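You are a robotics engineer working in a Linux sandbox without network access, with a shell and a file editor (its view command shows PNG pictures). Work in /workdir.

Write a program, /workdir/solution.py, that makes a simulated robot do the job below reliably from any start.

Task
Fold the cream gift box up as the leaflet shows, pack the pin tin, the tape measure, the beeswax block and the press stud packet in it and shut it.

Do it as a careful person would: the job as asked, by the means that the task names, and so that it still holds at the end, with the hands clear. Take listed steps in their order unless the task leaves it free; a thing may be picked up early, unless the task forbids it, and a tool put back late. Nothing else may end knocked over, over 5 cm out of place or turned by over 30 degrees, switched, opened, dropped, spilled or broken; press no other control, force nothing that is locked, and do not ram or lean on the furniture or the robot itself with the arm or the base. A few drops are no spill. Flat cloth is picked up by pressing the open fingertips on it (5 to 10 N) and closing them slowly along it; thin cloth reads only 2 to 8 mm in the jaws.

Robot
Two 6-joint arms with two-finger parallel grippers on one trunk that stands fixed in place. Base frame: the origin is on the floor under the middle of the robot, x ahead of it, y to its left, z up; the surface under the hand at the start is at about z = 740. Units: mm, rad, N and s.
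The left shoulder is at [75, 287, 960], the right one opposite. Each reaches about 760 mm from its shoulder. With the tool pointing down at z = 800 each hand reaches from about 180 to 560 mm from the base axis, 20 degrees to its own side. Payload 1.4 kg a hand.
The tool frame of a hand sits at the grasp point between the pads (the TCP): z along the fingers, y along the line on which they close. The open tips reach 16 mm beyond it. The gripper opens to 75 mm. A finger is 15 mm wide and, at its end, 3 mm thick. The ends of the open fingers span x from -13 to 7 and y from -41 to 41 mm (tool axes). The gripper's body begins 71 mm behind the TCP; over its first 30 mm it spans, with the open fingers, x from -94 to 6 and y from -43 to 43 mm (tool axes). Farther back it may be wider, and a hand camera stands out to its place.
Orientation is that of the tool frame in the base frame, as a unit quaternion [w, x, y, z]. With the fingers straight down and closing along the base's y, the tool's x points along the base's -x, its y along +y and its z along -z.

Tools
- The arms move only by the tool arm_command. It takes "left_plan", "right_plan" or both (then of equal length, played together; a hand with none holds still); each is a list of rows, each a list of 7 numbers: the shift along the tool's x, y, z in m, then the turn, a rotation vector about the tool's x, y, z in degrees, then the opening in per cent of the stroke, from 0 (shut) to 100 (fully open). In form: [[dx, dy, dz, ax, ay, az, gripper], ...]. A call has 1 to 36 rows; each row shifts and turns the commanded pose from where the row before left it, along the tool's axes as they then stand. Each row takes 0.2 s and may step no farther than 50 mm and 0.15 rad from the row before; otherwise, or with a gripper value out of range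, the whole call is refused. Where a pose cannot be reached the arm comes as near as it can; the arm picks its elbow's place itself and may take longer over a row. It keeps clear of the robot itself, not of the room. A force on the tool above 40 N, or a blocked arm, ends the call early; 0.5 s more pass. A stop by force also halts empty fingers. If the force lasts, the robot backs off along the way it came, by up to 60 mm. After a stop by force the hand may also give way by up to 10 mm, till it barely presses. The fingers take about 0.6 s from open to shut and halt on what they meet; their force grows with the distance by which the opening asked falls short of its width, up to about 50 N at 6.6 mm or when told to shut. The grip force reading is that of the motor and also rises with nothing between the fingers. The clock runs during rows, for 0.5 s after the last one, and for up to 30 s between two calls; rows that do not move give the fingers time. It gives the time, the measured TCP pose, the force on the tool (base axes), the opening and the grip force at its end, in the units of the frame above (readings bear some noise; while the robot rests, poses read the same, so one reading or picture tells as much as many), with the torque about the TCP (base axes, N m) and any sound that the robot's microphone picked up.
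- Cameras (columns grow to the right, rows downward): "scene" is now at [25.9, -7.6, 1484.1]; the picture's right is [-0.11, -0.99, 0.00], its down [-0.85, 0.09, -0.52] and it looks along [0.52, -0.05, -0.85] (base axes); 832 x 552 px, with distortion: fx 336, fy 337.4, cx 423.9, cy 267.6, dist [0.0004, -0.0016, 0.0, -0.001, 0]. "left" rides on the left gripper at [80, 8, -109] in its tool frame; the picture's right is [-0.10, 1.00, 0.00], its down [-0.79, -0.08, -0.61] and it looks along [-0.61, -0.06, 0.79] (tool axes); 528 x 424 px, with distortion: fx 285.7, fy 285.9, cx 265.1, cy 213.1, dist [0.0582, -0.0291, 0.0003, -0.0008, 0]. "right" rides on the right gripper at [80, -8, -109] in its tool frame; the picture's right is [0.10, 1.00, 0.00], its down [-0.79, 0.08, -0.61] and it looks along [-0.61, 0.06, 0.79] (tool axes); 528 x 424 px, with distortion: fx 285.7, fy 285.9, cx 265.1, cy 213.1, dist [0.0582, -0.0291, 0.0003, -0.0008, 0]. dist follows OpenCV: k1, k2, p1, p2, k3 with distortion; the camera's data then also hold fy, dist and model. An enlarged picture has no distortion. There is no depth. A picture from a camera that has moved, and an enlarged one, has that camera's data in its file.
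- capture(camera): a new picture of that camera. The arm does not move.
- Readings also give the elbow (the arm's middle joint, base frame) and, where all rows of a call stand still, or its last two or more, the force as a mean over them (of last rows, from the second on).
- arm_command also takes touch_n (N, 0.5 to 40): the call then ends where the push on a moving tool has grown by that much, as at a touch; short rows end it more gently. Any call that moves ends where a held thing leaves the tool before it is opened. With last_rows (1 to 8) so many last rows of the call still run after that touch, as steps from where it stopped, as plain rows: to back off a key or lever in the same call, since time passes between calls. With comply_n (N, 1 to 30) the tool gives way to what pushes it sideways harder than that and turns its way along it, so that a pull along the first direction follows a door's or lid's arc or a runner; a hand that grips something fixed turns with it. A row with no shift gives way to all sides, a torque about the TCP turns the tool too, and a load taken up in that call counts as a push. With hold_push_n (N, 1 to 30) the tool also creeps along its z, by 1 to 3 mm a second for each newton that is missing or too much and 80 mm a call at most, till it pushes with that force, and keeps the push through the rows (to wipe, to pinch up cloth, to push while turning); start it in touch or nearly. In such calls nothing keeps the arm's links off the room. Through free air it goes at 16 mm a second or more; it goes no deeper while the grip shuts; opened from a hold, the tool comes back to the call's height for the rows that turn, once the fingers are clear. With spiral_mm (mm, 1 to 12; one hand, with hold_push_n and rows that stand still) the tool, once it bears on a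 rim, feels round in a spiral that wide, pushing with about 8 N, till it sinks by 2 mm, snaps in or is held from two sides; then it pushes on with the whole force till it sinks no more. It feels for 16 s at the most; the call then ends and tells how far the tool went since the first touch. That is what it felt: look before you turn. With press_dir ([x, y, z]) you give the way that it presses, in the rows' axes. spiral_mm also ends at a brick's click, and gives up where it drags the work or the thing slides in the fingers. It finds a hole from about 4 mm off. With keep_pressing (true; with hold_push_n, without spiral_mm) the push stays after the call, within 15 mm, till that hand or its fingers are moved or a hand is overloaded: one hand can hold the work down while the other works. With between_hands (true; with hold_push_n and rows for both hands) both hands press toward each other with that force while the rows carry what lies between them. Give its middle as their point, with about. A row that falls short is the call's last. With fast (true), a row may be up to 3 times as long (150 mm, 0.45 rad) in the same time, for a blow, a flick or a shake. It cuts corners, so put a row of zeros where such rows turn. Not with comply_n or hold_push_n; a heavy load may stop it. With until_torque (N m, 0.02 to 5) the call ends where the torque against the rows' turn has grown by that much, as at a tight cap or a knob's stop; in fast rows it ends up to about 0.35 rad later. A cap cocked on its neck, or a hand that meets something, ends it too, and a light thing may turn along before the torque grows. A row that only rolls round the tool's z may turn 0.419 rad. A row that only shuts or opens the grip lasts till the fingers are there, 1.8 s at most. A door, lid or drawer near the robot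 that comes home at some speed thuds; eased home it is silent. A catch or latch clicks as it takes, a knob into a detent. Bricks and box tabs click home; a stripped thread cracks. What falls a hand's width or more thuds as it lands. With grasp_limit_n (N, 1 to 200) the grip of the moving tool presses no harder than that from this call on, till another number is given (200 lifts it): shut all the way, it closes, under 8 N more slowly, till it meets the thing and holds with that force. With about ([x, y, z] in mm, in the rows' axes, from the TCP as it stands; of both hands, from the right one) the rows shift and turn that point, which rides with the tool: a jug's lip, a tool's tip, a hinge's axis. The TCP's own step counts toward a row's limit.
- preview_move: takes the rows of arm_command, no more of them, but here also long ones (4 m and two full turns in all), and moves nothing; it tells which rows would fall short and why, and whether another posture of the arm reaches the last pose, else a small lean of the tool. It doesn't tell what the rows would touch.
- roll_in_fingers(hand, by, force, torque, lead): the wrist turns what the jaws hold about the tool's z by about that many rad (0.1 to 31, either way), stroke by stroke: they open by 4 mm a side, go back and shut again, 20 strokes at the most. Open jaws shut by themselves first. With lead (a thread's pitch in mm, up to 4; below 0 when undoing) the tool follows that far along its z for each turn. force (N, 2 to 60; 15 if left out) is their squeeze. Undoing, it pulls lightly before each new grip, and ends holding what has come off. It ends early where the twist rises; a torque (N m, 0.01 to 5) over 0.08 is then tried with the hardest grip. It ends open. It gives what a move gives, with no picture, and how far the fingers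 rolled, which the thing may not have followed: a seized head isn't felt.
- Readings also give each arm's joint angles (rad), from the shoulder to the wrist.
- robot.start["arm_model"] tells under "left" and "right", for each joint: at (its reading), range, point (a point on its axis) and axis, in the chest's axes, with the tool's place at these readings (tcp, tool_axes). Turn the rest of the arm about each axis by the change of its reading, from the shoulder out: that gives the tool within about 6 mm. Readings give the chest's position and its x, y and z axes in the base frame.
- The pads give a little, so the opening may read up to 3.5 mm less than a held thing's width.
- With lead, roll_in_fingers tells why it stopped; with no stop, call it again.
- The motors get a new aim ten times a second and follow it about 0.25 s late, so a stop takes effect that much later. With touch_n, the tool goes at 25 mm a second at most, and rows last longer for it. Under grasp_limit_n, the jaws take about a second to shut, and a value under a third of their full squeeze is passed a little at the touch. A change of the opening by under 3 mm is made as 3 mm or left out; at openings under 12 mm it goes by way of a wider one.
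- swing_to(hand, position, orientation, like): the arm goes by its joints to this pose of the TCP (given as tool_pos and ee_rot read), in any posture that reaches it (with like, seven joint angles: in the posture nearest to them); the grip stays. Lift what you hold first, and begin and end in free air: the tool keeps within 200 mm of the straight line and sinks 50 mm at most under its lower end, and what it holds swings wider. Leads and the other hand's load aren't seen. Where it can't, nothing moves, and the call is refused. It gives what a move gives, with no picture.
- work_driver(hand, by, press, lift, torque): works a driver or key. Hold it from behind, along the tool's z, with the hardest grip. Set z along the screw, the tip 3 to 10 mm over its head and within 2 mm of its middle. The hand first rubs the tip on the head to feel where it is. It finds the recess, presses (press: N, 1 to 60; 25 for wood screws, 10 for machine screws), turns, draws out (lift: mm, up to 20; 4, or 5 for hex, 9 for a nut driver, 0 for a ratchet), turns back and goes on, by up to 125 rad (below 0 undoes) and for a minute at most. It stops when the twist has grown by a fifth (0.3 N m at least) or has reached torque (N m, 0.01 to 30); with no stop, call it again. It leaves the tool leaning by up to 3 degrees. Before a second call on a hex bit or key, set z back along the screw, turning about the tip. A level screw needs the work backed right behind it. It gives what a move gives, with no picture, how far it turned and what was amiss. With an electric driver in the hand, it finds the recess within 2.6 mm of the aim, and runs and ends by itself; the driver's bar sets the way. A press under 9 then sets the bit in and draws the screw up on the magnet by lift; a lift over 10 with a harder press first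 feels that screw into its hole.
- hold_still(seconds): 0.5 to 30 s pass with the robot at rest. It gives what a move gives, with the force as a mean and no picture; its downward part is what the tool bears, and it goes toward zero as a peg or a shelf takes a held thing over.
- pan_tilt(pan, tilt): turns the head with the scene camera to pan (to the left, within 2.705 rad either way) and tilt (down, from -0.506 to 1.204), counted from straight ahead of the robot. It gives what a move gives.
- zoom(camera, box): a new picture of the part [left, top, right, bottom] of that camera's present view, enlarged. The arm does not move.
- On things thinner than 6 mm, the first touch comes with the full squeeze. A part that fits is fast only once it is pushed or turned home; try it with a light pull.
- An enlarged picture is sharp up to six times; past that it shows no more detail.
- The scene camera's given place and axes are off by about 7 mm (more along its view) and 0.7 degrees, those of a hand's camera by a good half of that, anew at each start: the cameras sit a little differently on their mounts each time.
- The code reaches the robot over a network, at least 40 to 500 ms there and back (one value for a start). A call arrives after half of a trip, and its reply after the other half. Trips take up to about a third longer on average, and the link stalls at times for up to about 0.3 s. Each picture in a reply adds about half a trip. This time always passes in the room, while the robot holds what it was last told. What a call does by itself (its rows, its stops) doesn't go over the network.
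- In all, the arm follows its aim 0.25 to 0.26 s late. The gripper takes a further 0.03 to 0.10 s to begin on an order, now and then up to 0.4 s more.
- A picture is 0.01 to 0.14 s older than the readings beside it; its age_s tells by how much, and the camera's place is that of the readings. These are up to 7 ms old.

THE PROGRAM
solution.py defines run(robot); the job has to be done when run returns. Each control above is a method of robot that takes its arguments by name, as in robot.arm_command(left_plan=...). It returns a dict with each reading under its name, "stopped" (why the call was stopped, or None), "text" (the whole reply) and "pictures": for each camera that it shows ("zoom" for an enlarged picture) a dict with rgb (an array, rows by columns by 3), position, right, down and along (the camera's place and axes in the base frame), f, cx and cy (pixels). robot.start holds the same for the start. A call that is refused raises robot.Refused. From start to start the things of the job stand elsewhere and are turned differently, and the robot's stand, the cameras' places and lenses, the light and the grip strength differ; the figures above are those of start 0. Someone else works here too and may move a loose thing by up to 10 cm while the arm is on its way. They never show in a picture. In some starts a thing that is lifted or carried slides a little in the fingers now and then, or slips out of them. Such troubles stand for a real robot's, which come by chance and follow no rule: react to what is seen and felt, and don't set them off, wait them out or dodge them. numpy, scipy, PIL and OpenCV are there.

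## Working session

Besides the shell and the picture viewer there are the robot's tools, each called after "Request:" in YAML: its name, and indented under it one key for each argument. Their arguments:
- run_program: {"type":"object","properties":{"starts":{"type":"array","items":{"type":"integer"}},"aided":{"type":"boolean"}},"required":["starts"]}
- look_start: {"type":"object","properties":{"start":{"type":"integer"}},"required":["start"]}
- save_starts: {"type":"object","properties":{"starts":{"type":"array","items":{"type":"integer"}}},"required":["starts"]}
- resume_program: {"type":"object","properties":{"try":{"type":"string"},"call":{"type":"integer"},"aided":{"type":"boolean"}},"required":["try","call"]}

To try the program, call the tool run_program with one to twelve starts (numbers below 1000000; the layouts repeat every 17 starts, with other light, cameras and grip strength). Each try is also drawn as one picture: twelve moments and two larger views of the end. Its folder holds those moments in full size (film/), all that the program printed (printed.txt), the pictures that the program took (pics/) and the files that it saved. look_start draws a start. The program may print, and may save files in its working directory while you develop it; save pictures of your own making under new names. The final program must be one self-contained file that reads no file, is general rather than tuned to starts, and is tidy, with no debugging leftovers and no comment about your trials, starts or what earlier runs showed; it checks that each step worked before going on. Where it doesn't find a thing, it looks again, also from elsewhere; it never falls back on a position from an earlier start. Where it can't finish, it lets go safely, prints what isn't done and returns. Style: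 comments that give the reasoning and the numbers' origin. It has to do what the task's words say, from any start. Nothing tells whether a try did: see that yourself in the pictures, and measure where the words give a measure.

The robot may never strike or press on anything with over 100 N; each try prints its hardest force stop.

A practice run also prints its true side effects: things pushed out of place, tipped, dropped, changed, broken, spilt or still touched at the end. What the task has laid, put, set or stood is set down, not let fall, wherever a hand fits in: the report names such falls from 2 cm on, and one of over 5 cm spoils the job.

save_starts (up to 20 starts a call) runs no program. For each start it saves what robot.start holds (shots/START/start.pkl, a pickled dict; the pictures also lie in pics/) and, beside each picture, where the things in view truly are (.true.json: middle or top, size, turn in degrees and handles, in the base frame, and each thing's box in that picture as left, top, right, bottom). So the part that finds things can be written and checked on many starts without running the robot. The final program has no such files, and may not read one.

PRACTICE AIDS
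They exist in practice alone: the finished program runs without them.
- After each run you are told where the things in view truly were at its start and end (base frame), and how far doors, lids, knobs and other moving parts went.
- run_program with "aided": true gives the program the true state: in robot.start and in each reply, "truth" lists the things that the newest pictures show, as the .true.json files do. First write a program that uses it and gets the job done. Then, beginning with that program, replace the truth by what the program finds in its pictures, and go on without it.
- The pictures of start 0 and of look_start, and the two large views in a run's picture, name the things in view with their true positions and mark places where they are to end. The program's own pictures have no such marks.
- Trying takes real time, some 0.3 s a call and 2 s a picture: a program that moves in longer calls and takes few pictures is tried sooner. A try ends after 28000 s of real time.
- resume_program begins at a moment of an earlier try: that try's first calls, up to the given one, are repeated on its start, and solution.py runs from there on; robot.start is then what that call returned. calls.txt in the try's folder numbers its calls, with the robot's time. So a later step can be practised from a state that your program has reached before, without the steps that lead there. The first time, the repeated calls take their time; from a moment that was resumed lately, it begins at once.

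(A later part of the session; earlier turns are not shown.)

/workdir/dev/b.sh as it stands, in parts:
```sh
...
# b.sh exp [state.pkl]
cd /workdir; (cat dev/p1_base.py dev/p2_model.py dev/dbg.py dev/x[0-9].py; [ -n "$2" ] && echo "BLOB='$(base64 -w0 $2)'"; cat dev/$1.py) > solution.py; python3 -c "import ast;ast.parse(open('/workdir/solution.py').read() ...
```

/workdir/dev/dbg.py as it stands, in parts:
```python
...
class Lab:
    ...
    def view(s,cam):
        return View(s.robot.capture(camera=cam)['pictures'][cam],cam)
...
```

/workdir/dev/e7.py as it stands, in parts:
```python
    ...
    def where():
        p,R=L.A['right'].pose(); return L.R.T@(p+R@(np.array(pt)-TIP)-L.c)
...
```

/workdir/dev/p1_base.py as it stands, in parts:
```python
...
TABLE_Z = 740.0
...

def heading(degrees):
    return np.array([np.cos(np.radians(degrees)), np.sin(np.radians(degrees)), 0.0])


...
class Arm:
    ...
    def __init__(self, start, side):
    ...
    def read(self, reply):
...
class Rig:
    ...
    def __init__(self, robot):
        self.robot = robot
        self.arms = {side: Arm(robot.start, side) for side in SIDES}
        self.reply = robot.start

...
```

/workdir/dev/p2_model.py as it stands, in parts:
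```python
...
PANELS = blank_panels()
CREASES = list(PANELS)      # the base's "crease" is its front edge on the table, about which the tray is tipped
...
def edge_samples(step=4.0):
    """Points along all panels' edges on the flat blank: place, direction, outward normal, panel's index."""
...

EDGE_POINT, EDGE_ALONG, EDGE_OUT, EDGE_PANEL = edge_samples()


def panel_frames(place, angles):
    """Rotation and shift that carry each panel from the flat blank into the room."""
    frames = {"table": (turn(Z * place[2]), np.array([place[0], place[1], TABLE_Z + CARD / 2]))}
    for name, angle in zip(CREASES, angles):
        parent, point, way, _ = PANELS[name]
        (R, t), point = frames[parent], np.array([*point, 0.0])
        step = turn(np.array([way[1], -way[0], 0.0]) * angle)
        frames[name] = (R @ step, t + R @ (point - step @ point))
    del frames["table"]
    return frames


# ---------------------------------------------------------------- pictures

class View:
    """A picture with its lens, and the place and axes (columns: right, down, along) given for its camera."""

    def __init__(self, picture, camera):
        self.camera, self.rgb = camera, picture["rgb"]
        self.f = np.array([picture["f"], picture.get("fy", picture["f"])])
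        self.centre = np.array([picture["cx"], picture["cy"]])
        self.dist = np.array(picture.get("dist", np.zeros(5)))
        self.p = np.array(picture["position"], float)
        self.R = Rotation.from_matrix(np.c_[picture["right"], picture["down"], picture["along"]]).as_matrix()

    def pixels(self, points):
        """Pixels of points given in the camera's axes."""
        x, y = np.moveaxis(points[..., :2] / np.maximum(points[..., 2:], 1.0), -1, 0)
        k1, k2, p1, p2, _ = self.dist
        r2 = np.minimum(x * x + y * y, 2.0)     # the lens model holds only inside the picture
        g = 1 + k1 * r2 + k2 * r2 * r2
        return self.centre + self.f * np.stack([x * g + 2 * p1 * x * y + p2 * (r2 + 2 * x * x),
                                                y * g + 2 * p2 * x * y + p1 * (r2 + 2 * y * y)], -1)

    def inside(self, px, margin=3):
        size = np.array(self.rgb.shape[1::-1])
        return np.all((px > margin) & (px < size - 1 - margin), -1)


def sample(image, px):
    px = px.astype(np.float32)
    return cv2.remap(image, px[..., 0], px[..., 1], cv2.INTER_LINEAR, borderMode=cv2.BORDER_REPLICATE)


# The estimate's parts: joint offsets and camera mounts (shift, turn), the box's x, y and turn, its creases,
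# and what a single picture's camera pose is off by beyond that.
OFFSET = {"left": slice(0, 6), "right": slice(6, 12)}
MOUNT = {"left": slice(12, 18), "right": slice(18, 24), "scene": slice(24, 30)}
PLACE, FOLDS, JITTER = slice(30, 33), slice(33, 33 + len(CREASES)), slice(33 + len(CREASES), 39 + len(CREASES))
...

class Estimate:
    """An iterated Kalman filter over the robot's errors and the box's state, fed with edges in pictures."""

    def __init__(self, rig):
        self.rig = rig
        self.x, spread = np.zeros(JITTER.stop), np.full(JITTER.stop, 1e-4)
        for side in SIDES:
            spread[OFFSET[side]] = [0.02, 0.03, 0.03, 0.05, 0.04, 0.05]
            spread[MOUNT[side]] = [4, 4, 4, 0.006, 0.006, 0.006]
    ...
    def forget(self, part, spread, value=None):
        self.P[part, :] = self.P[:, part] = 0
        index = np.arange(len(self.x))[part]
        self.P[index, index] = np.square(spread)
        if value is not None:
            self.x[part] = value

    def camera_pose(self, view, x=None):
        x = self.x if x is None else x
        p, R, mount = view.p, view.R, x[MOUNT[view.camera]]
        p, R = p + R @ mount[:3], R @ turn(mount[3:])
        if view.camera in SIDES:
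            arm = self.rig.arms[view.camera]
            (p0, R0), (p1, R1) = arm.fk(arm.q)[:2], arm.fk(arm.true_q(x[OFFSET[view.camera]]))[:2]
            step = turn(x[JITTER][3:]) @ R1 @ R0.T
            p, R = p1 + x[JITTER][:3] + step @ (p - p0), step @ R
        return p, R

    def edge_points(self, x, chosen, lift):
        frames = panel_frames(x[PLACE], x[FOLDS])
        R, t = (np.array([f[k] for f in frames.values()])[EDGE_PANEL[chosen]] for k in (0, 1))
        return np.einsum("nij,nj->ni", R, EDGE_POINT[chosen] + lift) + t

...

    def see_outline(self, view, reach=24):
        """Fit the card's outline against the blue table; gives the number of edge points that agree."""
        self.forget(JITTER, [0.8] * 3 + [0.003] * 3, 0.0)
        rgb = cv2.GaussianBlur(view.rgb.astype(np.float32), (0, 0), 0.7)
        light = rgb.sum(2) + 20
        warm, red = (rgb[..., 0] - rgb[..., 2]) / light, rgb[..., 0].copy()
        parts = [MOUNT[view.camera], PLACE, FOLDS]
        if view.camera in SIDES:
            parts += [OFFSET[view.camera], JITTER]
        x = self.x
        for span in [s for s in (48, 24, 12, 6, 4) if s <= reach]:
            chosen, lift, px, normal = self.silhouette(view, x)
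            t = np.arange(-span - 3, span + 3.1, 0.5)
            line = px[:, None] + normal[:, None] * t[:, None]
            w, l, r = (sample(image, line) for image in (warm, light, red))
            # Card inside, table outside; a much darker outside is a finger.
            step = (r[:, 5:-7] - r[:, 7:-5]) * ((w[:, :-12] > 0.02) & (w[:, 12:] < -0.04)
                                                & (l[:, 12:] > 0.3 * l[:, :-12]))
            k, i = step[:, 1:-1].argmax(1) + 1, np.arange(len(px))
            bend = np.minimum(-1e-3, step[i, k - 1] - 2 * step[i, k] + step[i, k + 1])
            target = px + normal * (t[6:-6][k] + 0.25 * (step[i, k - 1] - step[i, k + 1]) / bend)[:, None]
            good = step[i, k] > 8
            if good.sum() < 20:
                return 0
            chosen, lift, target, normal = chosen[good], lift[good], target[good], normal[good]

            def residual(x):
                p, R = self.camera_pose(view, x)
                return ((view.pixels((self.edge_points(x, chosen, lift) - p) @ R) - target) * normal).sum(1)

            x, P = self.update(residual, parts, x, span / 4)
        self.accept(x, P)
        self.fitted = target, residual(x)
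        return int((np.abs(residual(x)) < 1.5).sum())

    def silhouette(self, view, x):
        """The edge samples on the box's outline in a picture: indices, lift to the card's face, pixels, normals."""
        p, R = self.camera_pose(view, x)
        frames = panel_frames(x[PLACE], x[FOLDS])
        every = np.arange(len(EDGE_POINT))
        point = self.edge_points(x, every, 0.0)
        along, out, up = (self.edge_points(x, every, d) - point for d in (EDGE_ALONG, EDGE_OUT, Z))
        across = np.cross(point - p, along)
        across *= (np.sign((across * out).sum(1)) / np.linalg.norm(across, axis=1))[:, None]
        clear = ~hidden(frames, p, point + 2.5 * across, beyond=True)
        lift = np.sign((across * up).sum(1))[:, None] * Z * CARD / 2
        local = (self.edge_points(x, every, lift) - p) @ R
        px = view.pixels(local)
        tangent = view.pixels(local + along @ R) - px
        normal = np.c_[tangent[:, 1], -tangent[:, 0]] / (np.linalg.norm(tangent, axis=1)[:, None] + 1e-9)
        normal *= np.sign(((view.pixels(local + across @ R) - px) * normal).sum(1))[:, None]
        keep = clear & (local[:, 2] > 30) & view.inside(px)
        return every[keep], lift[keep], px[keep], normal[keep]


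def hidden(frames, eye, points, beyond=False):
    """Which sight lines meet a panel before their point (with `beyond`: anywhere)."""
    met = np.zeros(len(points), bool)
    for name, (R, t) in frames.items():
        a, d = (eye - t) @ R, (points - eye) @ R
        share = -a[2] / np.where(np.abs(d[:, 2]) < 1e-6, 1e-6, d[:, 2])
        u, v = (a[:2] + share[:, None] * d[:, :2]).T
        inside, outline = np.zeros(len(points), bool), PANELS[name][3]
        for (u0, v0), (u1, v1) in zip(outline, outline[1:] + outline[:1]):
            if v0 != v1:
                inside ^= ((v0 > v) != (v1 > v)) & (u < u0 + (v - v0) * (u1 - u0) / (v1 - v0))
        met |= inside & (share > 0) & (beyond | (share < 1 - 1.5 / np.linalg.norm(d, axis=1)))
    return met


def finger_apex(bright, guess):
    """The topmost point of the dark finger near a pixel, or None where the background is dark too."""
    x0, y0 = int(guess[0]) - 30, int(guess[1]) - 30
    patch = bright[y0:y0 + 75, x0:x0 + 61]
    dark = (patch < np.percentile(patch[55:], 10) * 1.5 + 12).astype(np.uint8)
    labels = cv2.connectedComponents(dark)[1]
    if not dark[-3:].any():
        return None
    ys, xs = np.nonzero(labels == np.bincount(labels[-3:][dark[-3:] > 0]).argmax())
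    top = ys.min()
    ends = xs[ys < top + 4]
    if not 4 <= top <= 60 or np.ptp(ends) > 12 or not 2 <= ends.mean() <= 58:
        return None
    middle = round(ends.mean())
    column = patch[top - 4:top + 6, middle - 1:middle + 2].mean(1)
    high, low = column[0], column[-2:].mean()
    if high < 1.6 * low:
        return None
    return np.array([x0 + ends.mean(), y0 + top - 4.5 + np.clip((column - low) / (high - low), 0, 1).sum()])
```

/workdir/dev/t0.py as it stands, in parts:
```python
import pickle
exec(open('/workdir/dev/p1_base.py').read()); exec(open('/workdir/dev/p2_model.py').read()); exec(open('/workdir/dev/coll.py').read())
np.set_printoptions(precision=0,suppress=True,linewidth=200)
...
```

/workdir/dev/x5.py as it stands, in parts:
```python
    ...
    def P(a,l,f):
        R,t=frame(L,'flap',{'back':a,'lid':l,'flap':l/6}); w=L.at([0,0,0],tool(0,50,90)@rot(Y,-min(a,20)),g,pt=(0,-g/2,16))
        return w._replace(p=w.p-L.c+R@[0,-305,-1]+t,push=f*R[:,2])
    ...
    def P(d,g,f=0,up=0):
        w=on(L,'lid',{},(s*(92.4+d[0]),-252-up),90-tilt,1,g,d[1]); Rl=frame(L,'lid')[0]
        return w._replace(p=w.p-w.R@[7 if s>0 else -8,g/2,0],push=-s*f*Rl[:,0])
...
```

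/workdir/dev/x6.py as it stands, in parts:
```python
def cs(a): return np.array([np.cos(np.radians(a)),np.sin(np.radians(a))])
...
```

View /workdir/m1.png

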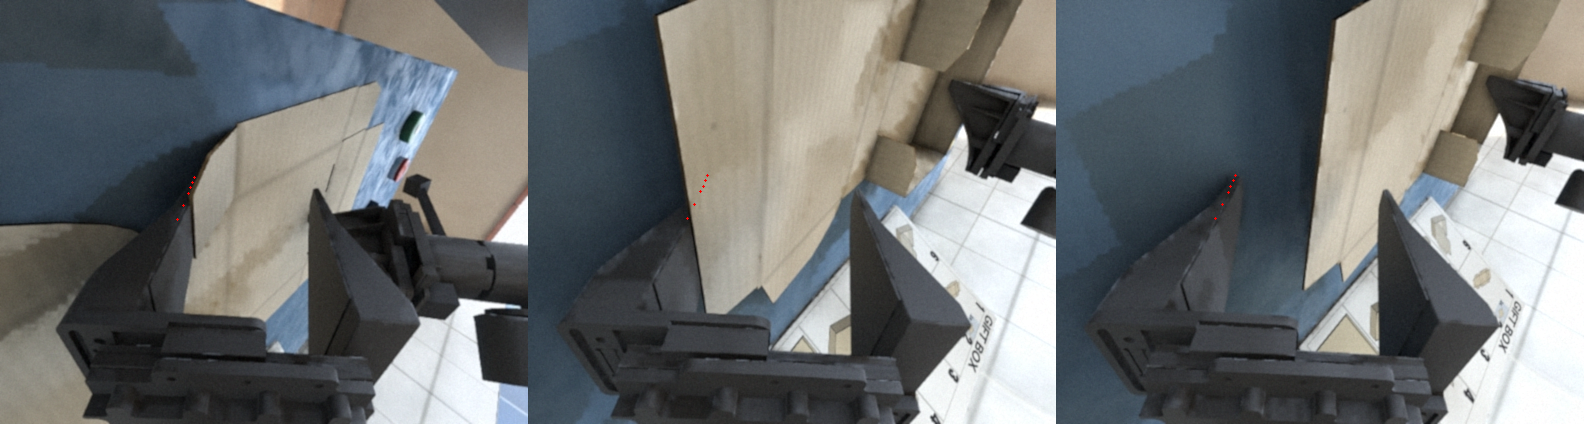

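```bash
cd /workdir; mkdir -p old && cp dev/p1_base.py dev/p2_model.py old/ && python3 - <<'EOF'
s=open('dev/p2_model.py').read()

# ---- model: free edges, corners
s=s.replace('''EDGE_POINT, EDGE_ALONG, EDGE_OUT, EDGE_PANEL = edge_samples()
''','''def within(outline, u, v):
    inside = np.zeros(len(u), bool)
    for (u0, v0), (u1, v1) in zip(outline, outline[1:] + outline[:1]):
        if v0 != v1:
            inside ^= ((v0 > v) != (v1 > v)) & (u < u0 + (v - v0) * (u1 - u0) / (v1 - v0))
    return inside


EDGE_POINT, EDGE_ALONG, EDGE_OUT, EDGE_PANEL = edge_samples()
# Cut edges, as against creases: no other panel adjoins them.
EDGE_CUT = ~np.any([within(panel[3], *(EDGE_POINT + 0.5 * EDGE_OUT)[:, :2].T) for panel in PANELS.values()], 0)
CORNERS = [np.c_[panel[3], np.zeros(len(panel[3]))] for panel in PANELS.values()]
''')
s=s.replace('''    del frames["table"]
    return frames
''','''    del frames["table"]
    return frames


def corners(frames):
    return [points @ R.T + t for points, (R, t) in zip(CORNERS, frames.values())]


def hidden(frames, eye, points, beyond=False):
    """Which sight lines meet a panel before their point (with `beyond`: anywhere)."""
    met = np.zeros(len(points), bool)
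    for name, (R, t) in frames.items():
        a, d = (eye - t) @ R, (points - eye) @ R
        share = -a[2] / np.where(np.abs(d[:, 2]) < 1e-6, 1e-6, d[:, 2])
        met |= (within(PANELS[name][3], *(a[:2] + share[:, None] * d[:, :2]).T) & (share > 0)
                & (beyond | (share < 1 - 1.5 / np.linalg.norm(d, axis=1))))
    return met


# ---------------------------------------------------------------- the things to pack

# Length and width in mm; the tint (see View) and the share of it from which a pixel counts. That share is
# higher where shaded card or the floor has a paler form of the same tint.
Item = namedtuple("Item", "size round tint share")
ITEMS = {
    "press stud packet": Item((60, 40), False, (-0.14, 0.19), 0.55),
    "pin tin": Item((48, 48), True, (1.17, -0.27), 0.68),
    "beeswax block": Item((55, 34), False, (0.49, -1.07), 0.76),
    "tape measure": Item((50, 50), True, (-0.43, -0.59), 0.5),
}
ITEM_HEIGHT = 18.5
Sighting = namedtuple("Sighting", "xy yaw score")      # yaw: the heading of the long side


def outside(item, yaw, dx, dy):
    """How far points at these offsets from a thing's middle lie outside its footprint (below 0: inside)."""
    if item.round:
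        return np.hypot(dx, dy) - item.size[0] / 2
    c, s = cs(yaw)
    return np.maximum(np.abs(c * dx + s * dy) - item.size[0] / 2, np.abs(c * dy - s * dx) - item.size[1] / 2)
''')
i=s.index('def hidden(frames, eye, points, beyond=False):',s.index('class Estimate')); j=s.index('def finger_apex')
s=s[:i]+s[j:]

# ---- view: tints
s=s.replace('''    def __init__(self, picture, camera):
        self.camera, self.rgb = camera, picture["rgb"]
''','''    def __init__(self, picture, camera, tables):
        self.camera, self.rgb = camera, picture["rgb"]
        # Tint: log(red / green) and log(blue / green), less the blue table's in that camera, which takes out
        # the light and the colour cast. Grey is then at about (0.23, -0.14) and the card at (0.29, -0.30).
        self.log = np.log(cv2.GaussianBlur(self.rgb.astype(np.float32), (0, 0), 0.7) + 6)
        tint = self.log[..., [0, 2]] - self.log[..., [1]]
        bluish = tint[..., 1] - tint[..., 0] > 0.17
        if camera not in tables and bluish.mean() > 0.1:
            tables[camera] = np.median(tint[bluish], 0)
        self.tint = tint - tables.get(camera, np.float32([-0.23, 0.14]))
        red, blue = self.tint[..., 0], self.tint[..., 1]
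        self.warm = red - blue
        self.table = (self.warm < 0.22) & (blue > -0.2)
        self.card = (self.warm > 0.46) & (blue < -0.2) & (blue > -0.85) & (red > 0.12) & (red < 0.2 - 0.6 * blue)
''')
s=s.replace('''    def inside(self, px, margin=3):''','''    def likeness(self, item):
        """For each pixel, from 0 to 1, how like a thing's colour it is."""
        tint = np.float32(item.tint)
        share = self.tint @ tint / (tint @ tint)
        off = np.linalg.norm(self.tint - share[..., None] * tint, axis=-1) / np.linalg.norm(tint)
        return np.clip((share - item.share) / 0.2 + 0.5, 0, 1) * (off < 0.35 * share + 0.04 / np.linalg.norm(tint))

    def inside(self, px, margin=3):''')

s=s.replace('''    def camera_pose(self, view, x=None):''','''    def loosen(self, part, spread):
        index = np.arange(len(self.x))[part]
        self.P[index, index] += np.square(spread)

    def camera_pose(self, view, x=None):''')
s=s.replace('''        rgb = cv2.GaussianBlur(view.rgb.astype(np.float32), (0, 0), 0.7)
        light = rgb.sum(2) + 20
        warm, red = (rgb[..., 0] - rgb[..., 2]) / light, rgb[..., 0].copy()
''','''        red, light = np.exp(view.log[..., 0]), np.exp(view.log[..., 1])
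''')
s=s.replace("def see_outline(self, view, reach=24):","def see_outline(self, view, reach, guess=None):")
s=s.replace("        x = self.x\n        for span","        x = self.x if guess is None else guess\n        for span")
s=s.replace("for image in (warm, light, red))","for image in (view.warm, light, red))")
s=s.replace('''((w[:, :-12] > 0.02) & (w[:, 12:] < -0.04)''','''((w[:, :-12] > 0.44) & (w[:, 12:] < 0.25)''')
s=s.replace("        self.fitted = target, residual(x)\n","")
s=s.replace('''def finger_apex(''','''    def misfit(self, view):
        """A function of the state: in mm^2, the table that the box would cover less the card that it covers."""
        p, R = self.camera_pose(view)
        area = (2 * np.linalg.norm(np.r_[self.x[PLACE][:2], TABLE_Z] - p) / view.f[0]) ** 2
        evidence = area * (view.table.astype(np.float32) - view.card)[::2, ::2]
        # Card before card shows only by its cut edges, which are thin lines poor in blue.
        line = cv2.morphologyEx(view.log[..., 2], cv2.MORPH_BLACKHAT, np.ones((7, 7)))
        beside_card = cv2.blur(view.card.astype(np.float32), (9, 9)) > 0.3
        line = (cv2.dilate(np.clip(line / 0.4, 0, 1), np.ones((2, 2))) - 0.3) * beside_card
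        cut = np.flatnonzero(EDGE_CUT)

        def cost(x, lines):
            frames = panel_frames(x[PLACE], x[FOLDS])
            covered = np.zeros(evidence.shape, np.uint8)
            for points in corners(frames):
                cv2.fillPoly(covered, [np.int32(view.pixels((points - p) @ R) * 4)], 1, shift=3)
            total = evidence[covered > 0].sum()
            if lines:
                points = self.edge_points(x, cut, 0.0)
                points = points[(self.edge_points(x, cut, EDGE_OUT[cut]) - points)[:, 2] > 0.5]     # facing up
                points = points[~hidden(frames, p, points + Z)]
                if len(points):
                    total -= 25 * sample(line, view.pixels((points - p) @ R)[None]).sum()
            return total

        return cost

    def see_box(self, view, anywhere=False):
        """Search for the box's place and its uncertain creases, then fit them finely."""
        cost, x = self.misfit(view), self.x.copy()
        spread = np.sqrt(np.diag(self.P))

        def best(index, values, lines=False, pull=0.0):
            trials = np.tile(x, (len(values), 1))
            trials[:, index] = values
            return trials[np.argmin([cost(t, lines) + pull * ((t - self.x)[index] ** 2).sum() for t in trials])]

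        if anywhere:
            x = best(PLACE, np.mgrid[260:600:55, -480:140:60, -np.pi:np.pi:0.3].reshape(3, -1).T)
        moves = np.vstack([np.zeros(3), np.eye(3), -np.eye(3)]) * [1, 1, 0.007]
        for steps in ((24,) * 5 + (12, 12, 12, 6, 6, 6, 3, 3, 3), (3, 3, 1.5, 1.5)):
            for step in steps:
                x = best(PLACE, x[PLACE] + step * moves)
            for i in range(FOLDS.start, FOLDS.stop):
                if spread[i] > 0.04:
                    # Where nothing shows, a slight pull keeps the crease at what is expected.
                    values = self.x[i] + np.arange(-3 * spread[i], 3 * spread[i], 0.03)
                    x = best(i, values, True, 8 / spread[i] ** 2)
        before = self.x.copy(), self.P.copy()
        self.loosen(PLACE, x[PLACE] - self.x[PLACE])
        self.x[FOLDS] = x[FOLDS]
        count = self.see_outline(view, 24 if anywhere else 6, x)
        if count < 40:
            self.x, self.P = before
        return count

    def from_above(self, view, image, xs, ys, z):
        """An image of a view laid onto the level plane at z, with rows along x; 0 where it is out of view."""
        p, R = self.camera_pose(view)
        local = (np.stack(np.broadcast_arrays(xs[:, None], ys[None], z), -1) - p) @ R
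        px = view.pixels(local)
        return sample(image.astype(np.float32), px) * (view.inside(px, 0) & (local[..., 2] > 30))

    def find_item(self, view, item, middle, half, step):
        """The best match of a thing's footprint within `half` mm of `middle`, or None."""
        xs, ys = (c + np.arange(-h - 45, h + 45, step) for c, h in zip(middle, half))
        # What has the thing's colour both at the height of its top and of its foot is its footprint.
        like = view.likeness(item)
        like = np.minimum(*(self.from_above(view, like, xs, ys, TABLE_Z + z) for z in (1.0, ITEM_HEIGHT)))
        offsets = np.arange(-(44 // step), 44 // step + 1) * step
        found = []
        for yaw in [0] if item.round else range(0, 180, 3):
            d = outside(item, yaw, offsets[:, None], offsets[None])
            template = np.float32(np.clip(-d / 2, -1, 1) * (d < 8))
            score = cv2.filter2D(like, -1, template / template[d < 0].sum(), borderType=cv2.BORDER_CONSTANT)
            i, j = np.unravel_index(score.argmax(), score.shape)
            found.append(Sighting(np.array([xs[i], ys[j]]), yaw, score[i, j]))
        found = max(found, key=lambda sighting: sighting.score)
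        return found if found.score > 0.35 else None


def finger_apex(''').replace("normal[keep]\n\n\n    def misfit","normal[keep]\n\n    def misfit")
open('dev/p2_model.py','w').write(s)
b=open('dev/p1_base.py').read()
b=b.replace('''def heading(degrees):
    return np.array([np.cos(np.radians(degrees)), np.sin(np.radians(degrees)), 0.0])
''','''def cs(degrees):
    return np.array([np.cos(np.radians(degrees)), np.sin(np.radians(degrees))])


def bearing(vector):
    return np.degrees(np.arctan2(vector[1], vector[0]))


def heading(degrees):
    return np.r_[cs(degrees), 0.0]
''')
open('dev/p1_base.py','w').write(b)
EOF
cat > dev/v1.py <<'EOF'
import pickle,glob,time,sys
exec(open('/workdir/dev/p1_base.py').read()); exec(open('/workdir/dev/p2_model.py').read())
np.set_printoptions(precision=1,suppress=True,linewidth=200)
def mkview(d,tables):
    return View(dict(rgb=d['rgb'],f=d['f'][0],fy=d['f'][1],cx=d['centre'][0],cy=d['centre'][1],dist=d['dist'],position=d['p'],right=d['R'][:,0],down=d['R'][:,1],along=d['R'][:,2]),d['camera'],tables)
class R0: arms={}
rng=np.random.default_rng(int(sys.argv[1]) if len(sys.argv)>1 else 0); ims=[]
for r,idx in (('039',(0,1)),('040',(0,2)),('046',(2,)),('052',(2,)),('056',(0,2,3,5,6,8,9)),('062',(2,3)),('061',(0,)),('065',(0,))):
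    Ls=pickle.load(open(glob.glob(f'/workdir/runs/{r}_*/looks.pkl')[0],'rb'))
    for i in idx:
        k=Ls[i]; e=Estimate(R0); x,P=k['x'].copy(),k['P'].copy()
        if len(x)<len(e.x): x=np.insert(x,33,0); P=np.insert(np.insert(P,33,0,0),33,0,1); P[33,33]=1e-8
        e.x,e.P=x,P; v=mkview(k['view'],{}); tp=k['place']+[7.6,-.5,0]
        e.x[PLACE]=tp+rng.normal(0,1,3)*[6,6,.04]; e.loosen(PLACE,[6,6,.04]); un=[]
        for j,n in enumerate(CREASES):
            t=k['ang'].get(n); sl=slice(FOLDS.start+j,FOLDS.start+j+1)
            if t is None:
                e.forget(sl,[.01],np.radians(90) if ('ear' in n and r>'040') or (n in('front','rim','inner','near','far') and r>'040') else None); continue
            sd=0.01 if abs(t)<.3 and r<'050' else 1 if r>'045' and (n in('front','rim','inner','near','far') or 'ear' in n) else 8
            e.forget(sl,[np.radians(sd)],np.radians(t+rng.normal()*sd))
            if sd>1: un.append(n)
        t0=time.time(); n=e.see_box(v)
        print(r,k['tag'],n,'%.1fs'%(time.time()-t0),(e.x[PLACE]-tp)*[1,1,57.3],' '.join('%s %.0f%+.0f'%(''.join(w[0] for w in m.split()) if ' ' in m else m,k['ang'][m],np.degrees(e.x[FOLDS][CREASES.index(m)])-k['ang'][m]) for m in un))
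        im=v.rgb.copy(); p,R=e.camera_pose(v)
        for c in corners(panel_frames(e.x[PLACE],e.x[FOLDS])): cv2.polylines(im,[np.int32(v.pixels((c-p)@R))],True,(255,0,0),1)
        ims.append(cv2.resize(im,(520,344),interpolation=cv2.INTER_AREA))
pickle.dump(ims,open('/tmp/ims.pkl','wb'))
EOF
python3 dev/v1.py
```

```text
039 near up 284 0.5s [-0.7  0.4  0.4] rim 0+3 near 94-1 nbe -33-0
039 walls up 265 0.7s [-1.2 -0.1  0.3] rim 0+7 inner 0-6 fbe -35+0 near 94-1 nbe -33-0
040 back ears 207 0.8s [-0.5  0.7  0.5] rim 0-1 far 88+3 fbe 88-22 near 89-0 nfe -33-1 nbe 85+1
040 ears 232 1.0s [-1.1  0.2  0.4] rim 0-2 inner 0+4 far 90+2 fbe 87+2 near 84-10 nfe 89-1 nbe 85-0
046 front 225 0.1s [-0.5 -0.   0.1] 
052 raised 272 0.5s [-0.6  0.2  0.4] back 35-0 lid -1-0 flap 1-1
056 turned 155 0.4s [-1.6  0.3  0.9] back 38+1 flap 1-0
056 rest 331 0.5s [-1.5  0.3  0.4] back 33+0 lid 6-1 flap -10+4
056 turned 340 0.5s [-1.1 -0.6  0.4] lid 6+2 flap -10+2 fw 0+2
056 rest 348 0.5s [-1.3 -0.1  0.8] lid 4+2 flap -10+1 fw 88+2
056 turned 265 0.4s [-1.1  0.1  0.4] lid 4-0 flap -10+7
056 rest 142 0.4s [-2.5 -2.7 -1.6] lid 5-15 flap 84-20
056 done 301 0.4s [-0.6  0.3  0.6] back 12-0 flap 84+1
062 rest 277 0.4s [-0.3  0.1  0.7] lid 6-1 flap 58+3
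062 end 329 0.6s [0.1 0.5 1. ] back 84-0 lid 59+1 flap 39-1 fw 95+5
061 end 371 0.6s [-1.4 -4.   0.1] back 87+4 lid 82-3 flap 94-12 fw 88-2
065 end 288 0.6s [-1.7 -3.4  0.5] back 88+3 lid 94-8 flap 86-9 fw 94-6
```

```bash
cd /workdir; python3 -c "
import pickle,cv2,numpy as np
I=pickle.load(open('/tmp/ims.pkl','rb')); cv2.imwrite('m1.png',np.vstack([np.hstack([I[i] for i in r]) for r in ((2,3,11),(6,15,16))])[...,::-1])"
```

```text
(no output)
```

View /workdir/m1.png

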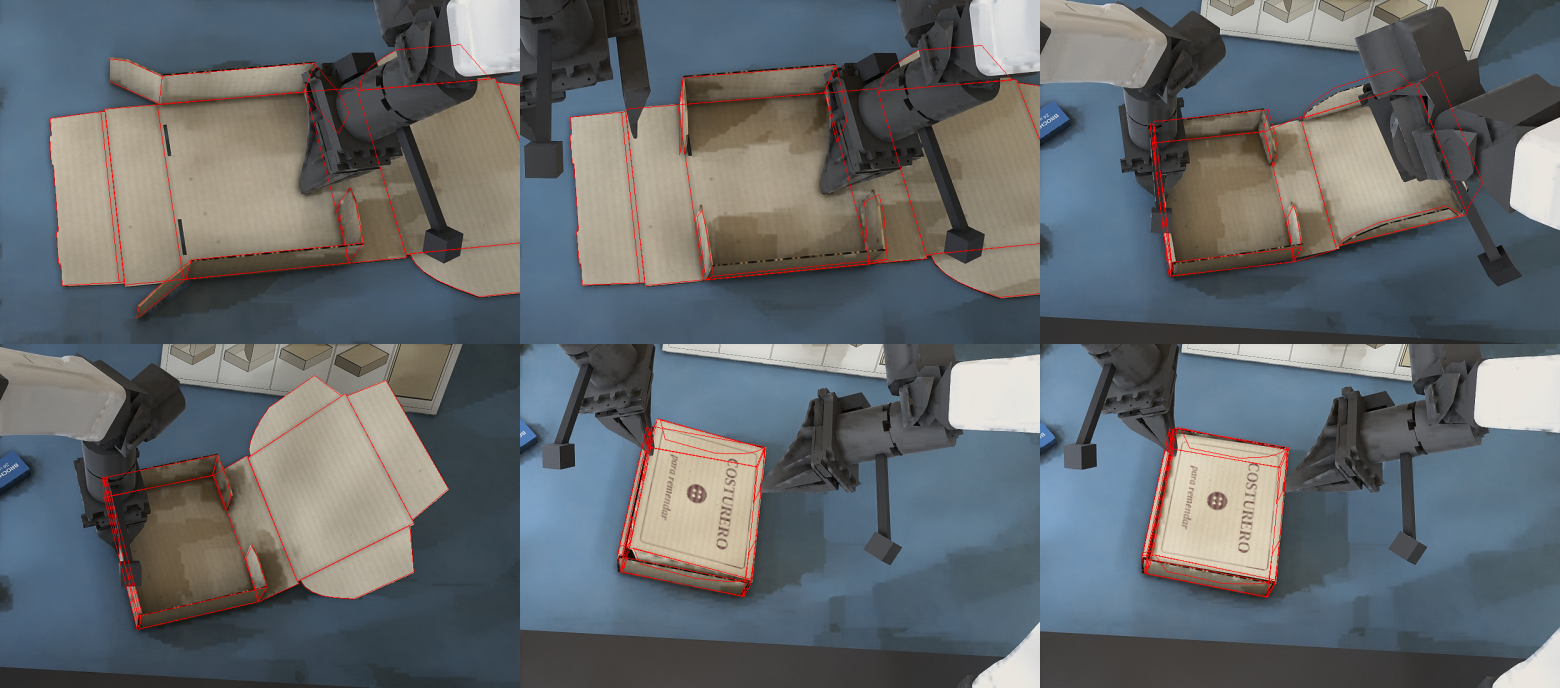

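```bash
cd /workdir; python3 - <<'EOF'
s=open('dev/p2_model.py').read()
s=s.replace('''        beside_card = cv2.blur(view.card.astype(np.float32), (9, 9)) > 0.3
        line = (cv2.dilate(np.clip(line / 0.4, 0, 1), np.ones((2, 2))) - 0.3) * beside_card
''','''        amid_card = (cv2.blur(np.float32(view.card), (9, 9)) > 0.3) & (cv2.blur(np.float32(view.table), (9, 9)) < 0.1)
        line = (cv2.dilate(np.clip(line / 0.4, 0, 1), np.ones((3, 3))) - 0.3) * amid_card
''')
open('dev/p2_model.py','w').write(s)
EOF
python3 dev/v1.py 0 | head -4; python3 dev/v1.py 1 | head -4; python3 dev/v1.py 2 | head -4; python3 - <<'EOF'
import pickle
st=pickle.load(open('/workdir/shots/0/start.pkl','rb')); print([k for k in st if not k.startswith(('left','right'))])
EOF
grep -h "TEXT" runs/048_start1/printed.txt | head -3
```

```text
039 near up 284 0.5s [-0.7  0.4  0.4] rim 0+3 near 94-1 nbe -33-0
039 walls up 266 0.8s [-1.2 -0.1  0.3] rim 0+9 inner 0-7 fbe -35+0 near 94-1 nbe -33-0
040 back ears 207 0.9s [-0.5  0.7  0.5] rim 0-1 far 88+3 fbe 88-22 near 89-0 nfe -33-1 nbe 85-1
040 ears 232 1.0s [-1.1  0.2  0.4] rim 0-2 inner 0+4 far 90+2 fbe 87+2 near 84-10 nfe 89+1 nbe 85-0
039 near up 284 0.5s [-0.7  0.4  0.4] rim 0+3 near 94-1 nbe -33-0
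039 walls up 267 0.7s [-1.1 -0.2  0.3] rim 0+5 inner 0-4 fbe -35+0 near 94-1 nbe -33-0
040 back ears 206 0.8s [-0.5  0.7  0.5] rim 0-1 far 88+3 fbe 88-12 near 89-0 nfe -33-1 nbe 85-1
040 ears 224 1.0s [-1.2  0.2  0.4] rim 0+6 inner 0-4 far 90+2 fbe 87-12 near 84-7 nfe 89+1 nbe 85+0
039 near up 284 0.5s [-0.7  0.4  0.4] rim 0+2 near 94-1 nbe -33-0
039 walls up 267 0.7s [-1.2 -0.1  0.3] rim 0+9 inner 0-8 fbe -35+0 near 94-1 nbe -33-0
040 back ears 207 0.9s [-0.5  0.7  0.5] rim 0-1 far 88+3 fbe 88-22 near 89-0 nfe -33-1 nbe 85+0
040 ears 222 1.0s [-1.2  0.2  0.4] rim 0+4 inner 0-2 far 90+2 fbe 87-39 near 84+0 nfe 89+1 nbe 85+1
['stopped', 'text', 't', 'chest position', 'chest axes', 'head pan, tilt', 'pictures', 'arm_model']
   TEXT 816.8 heard: click, click
```

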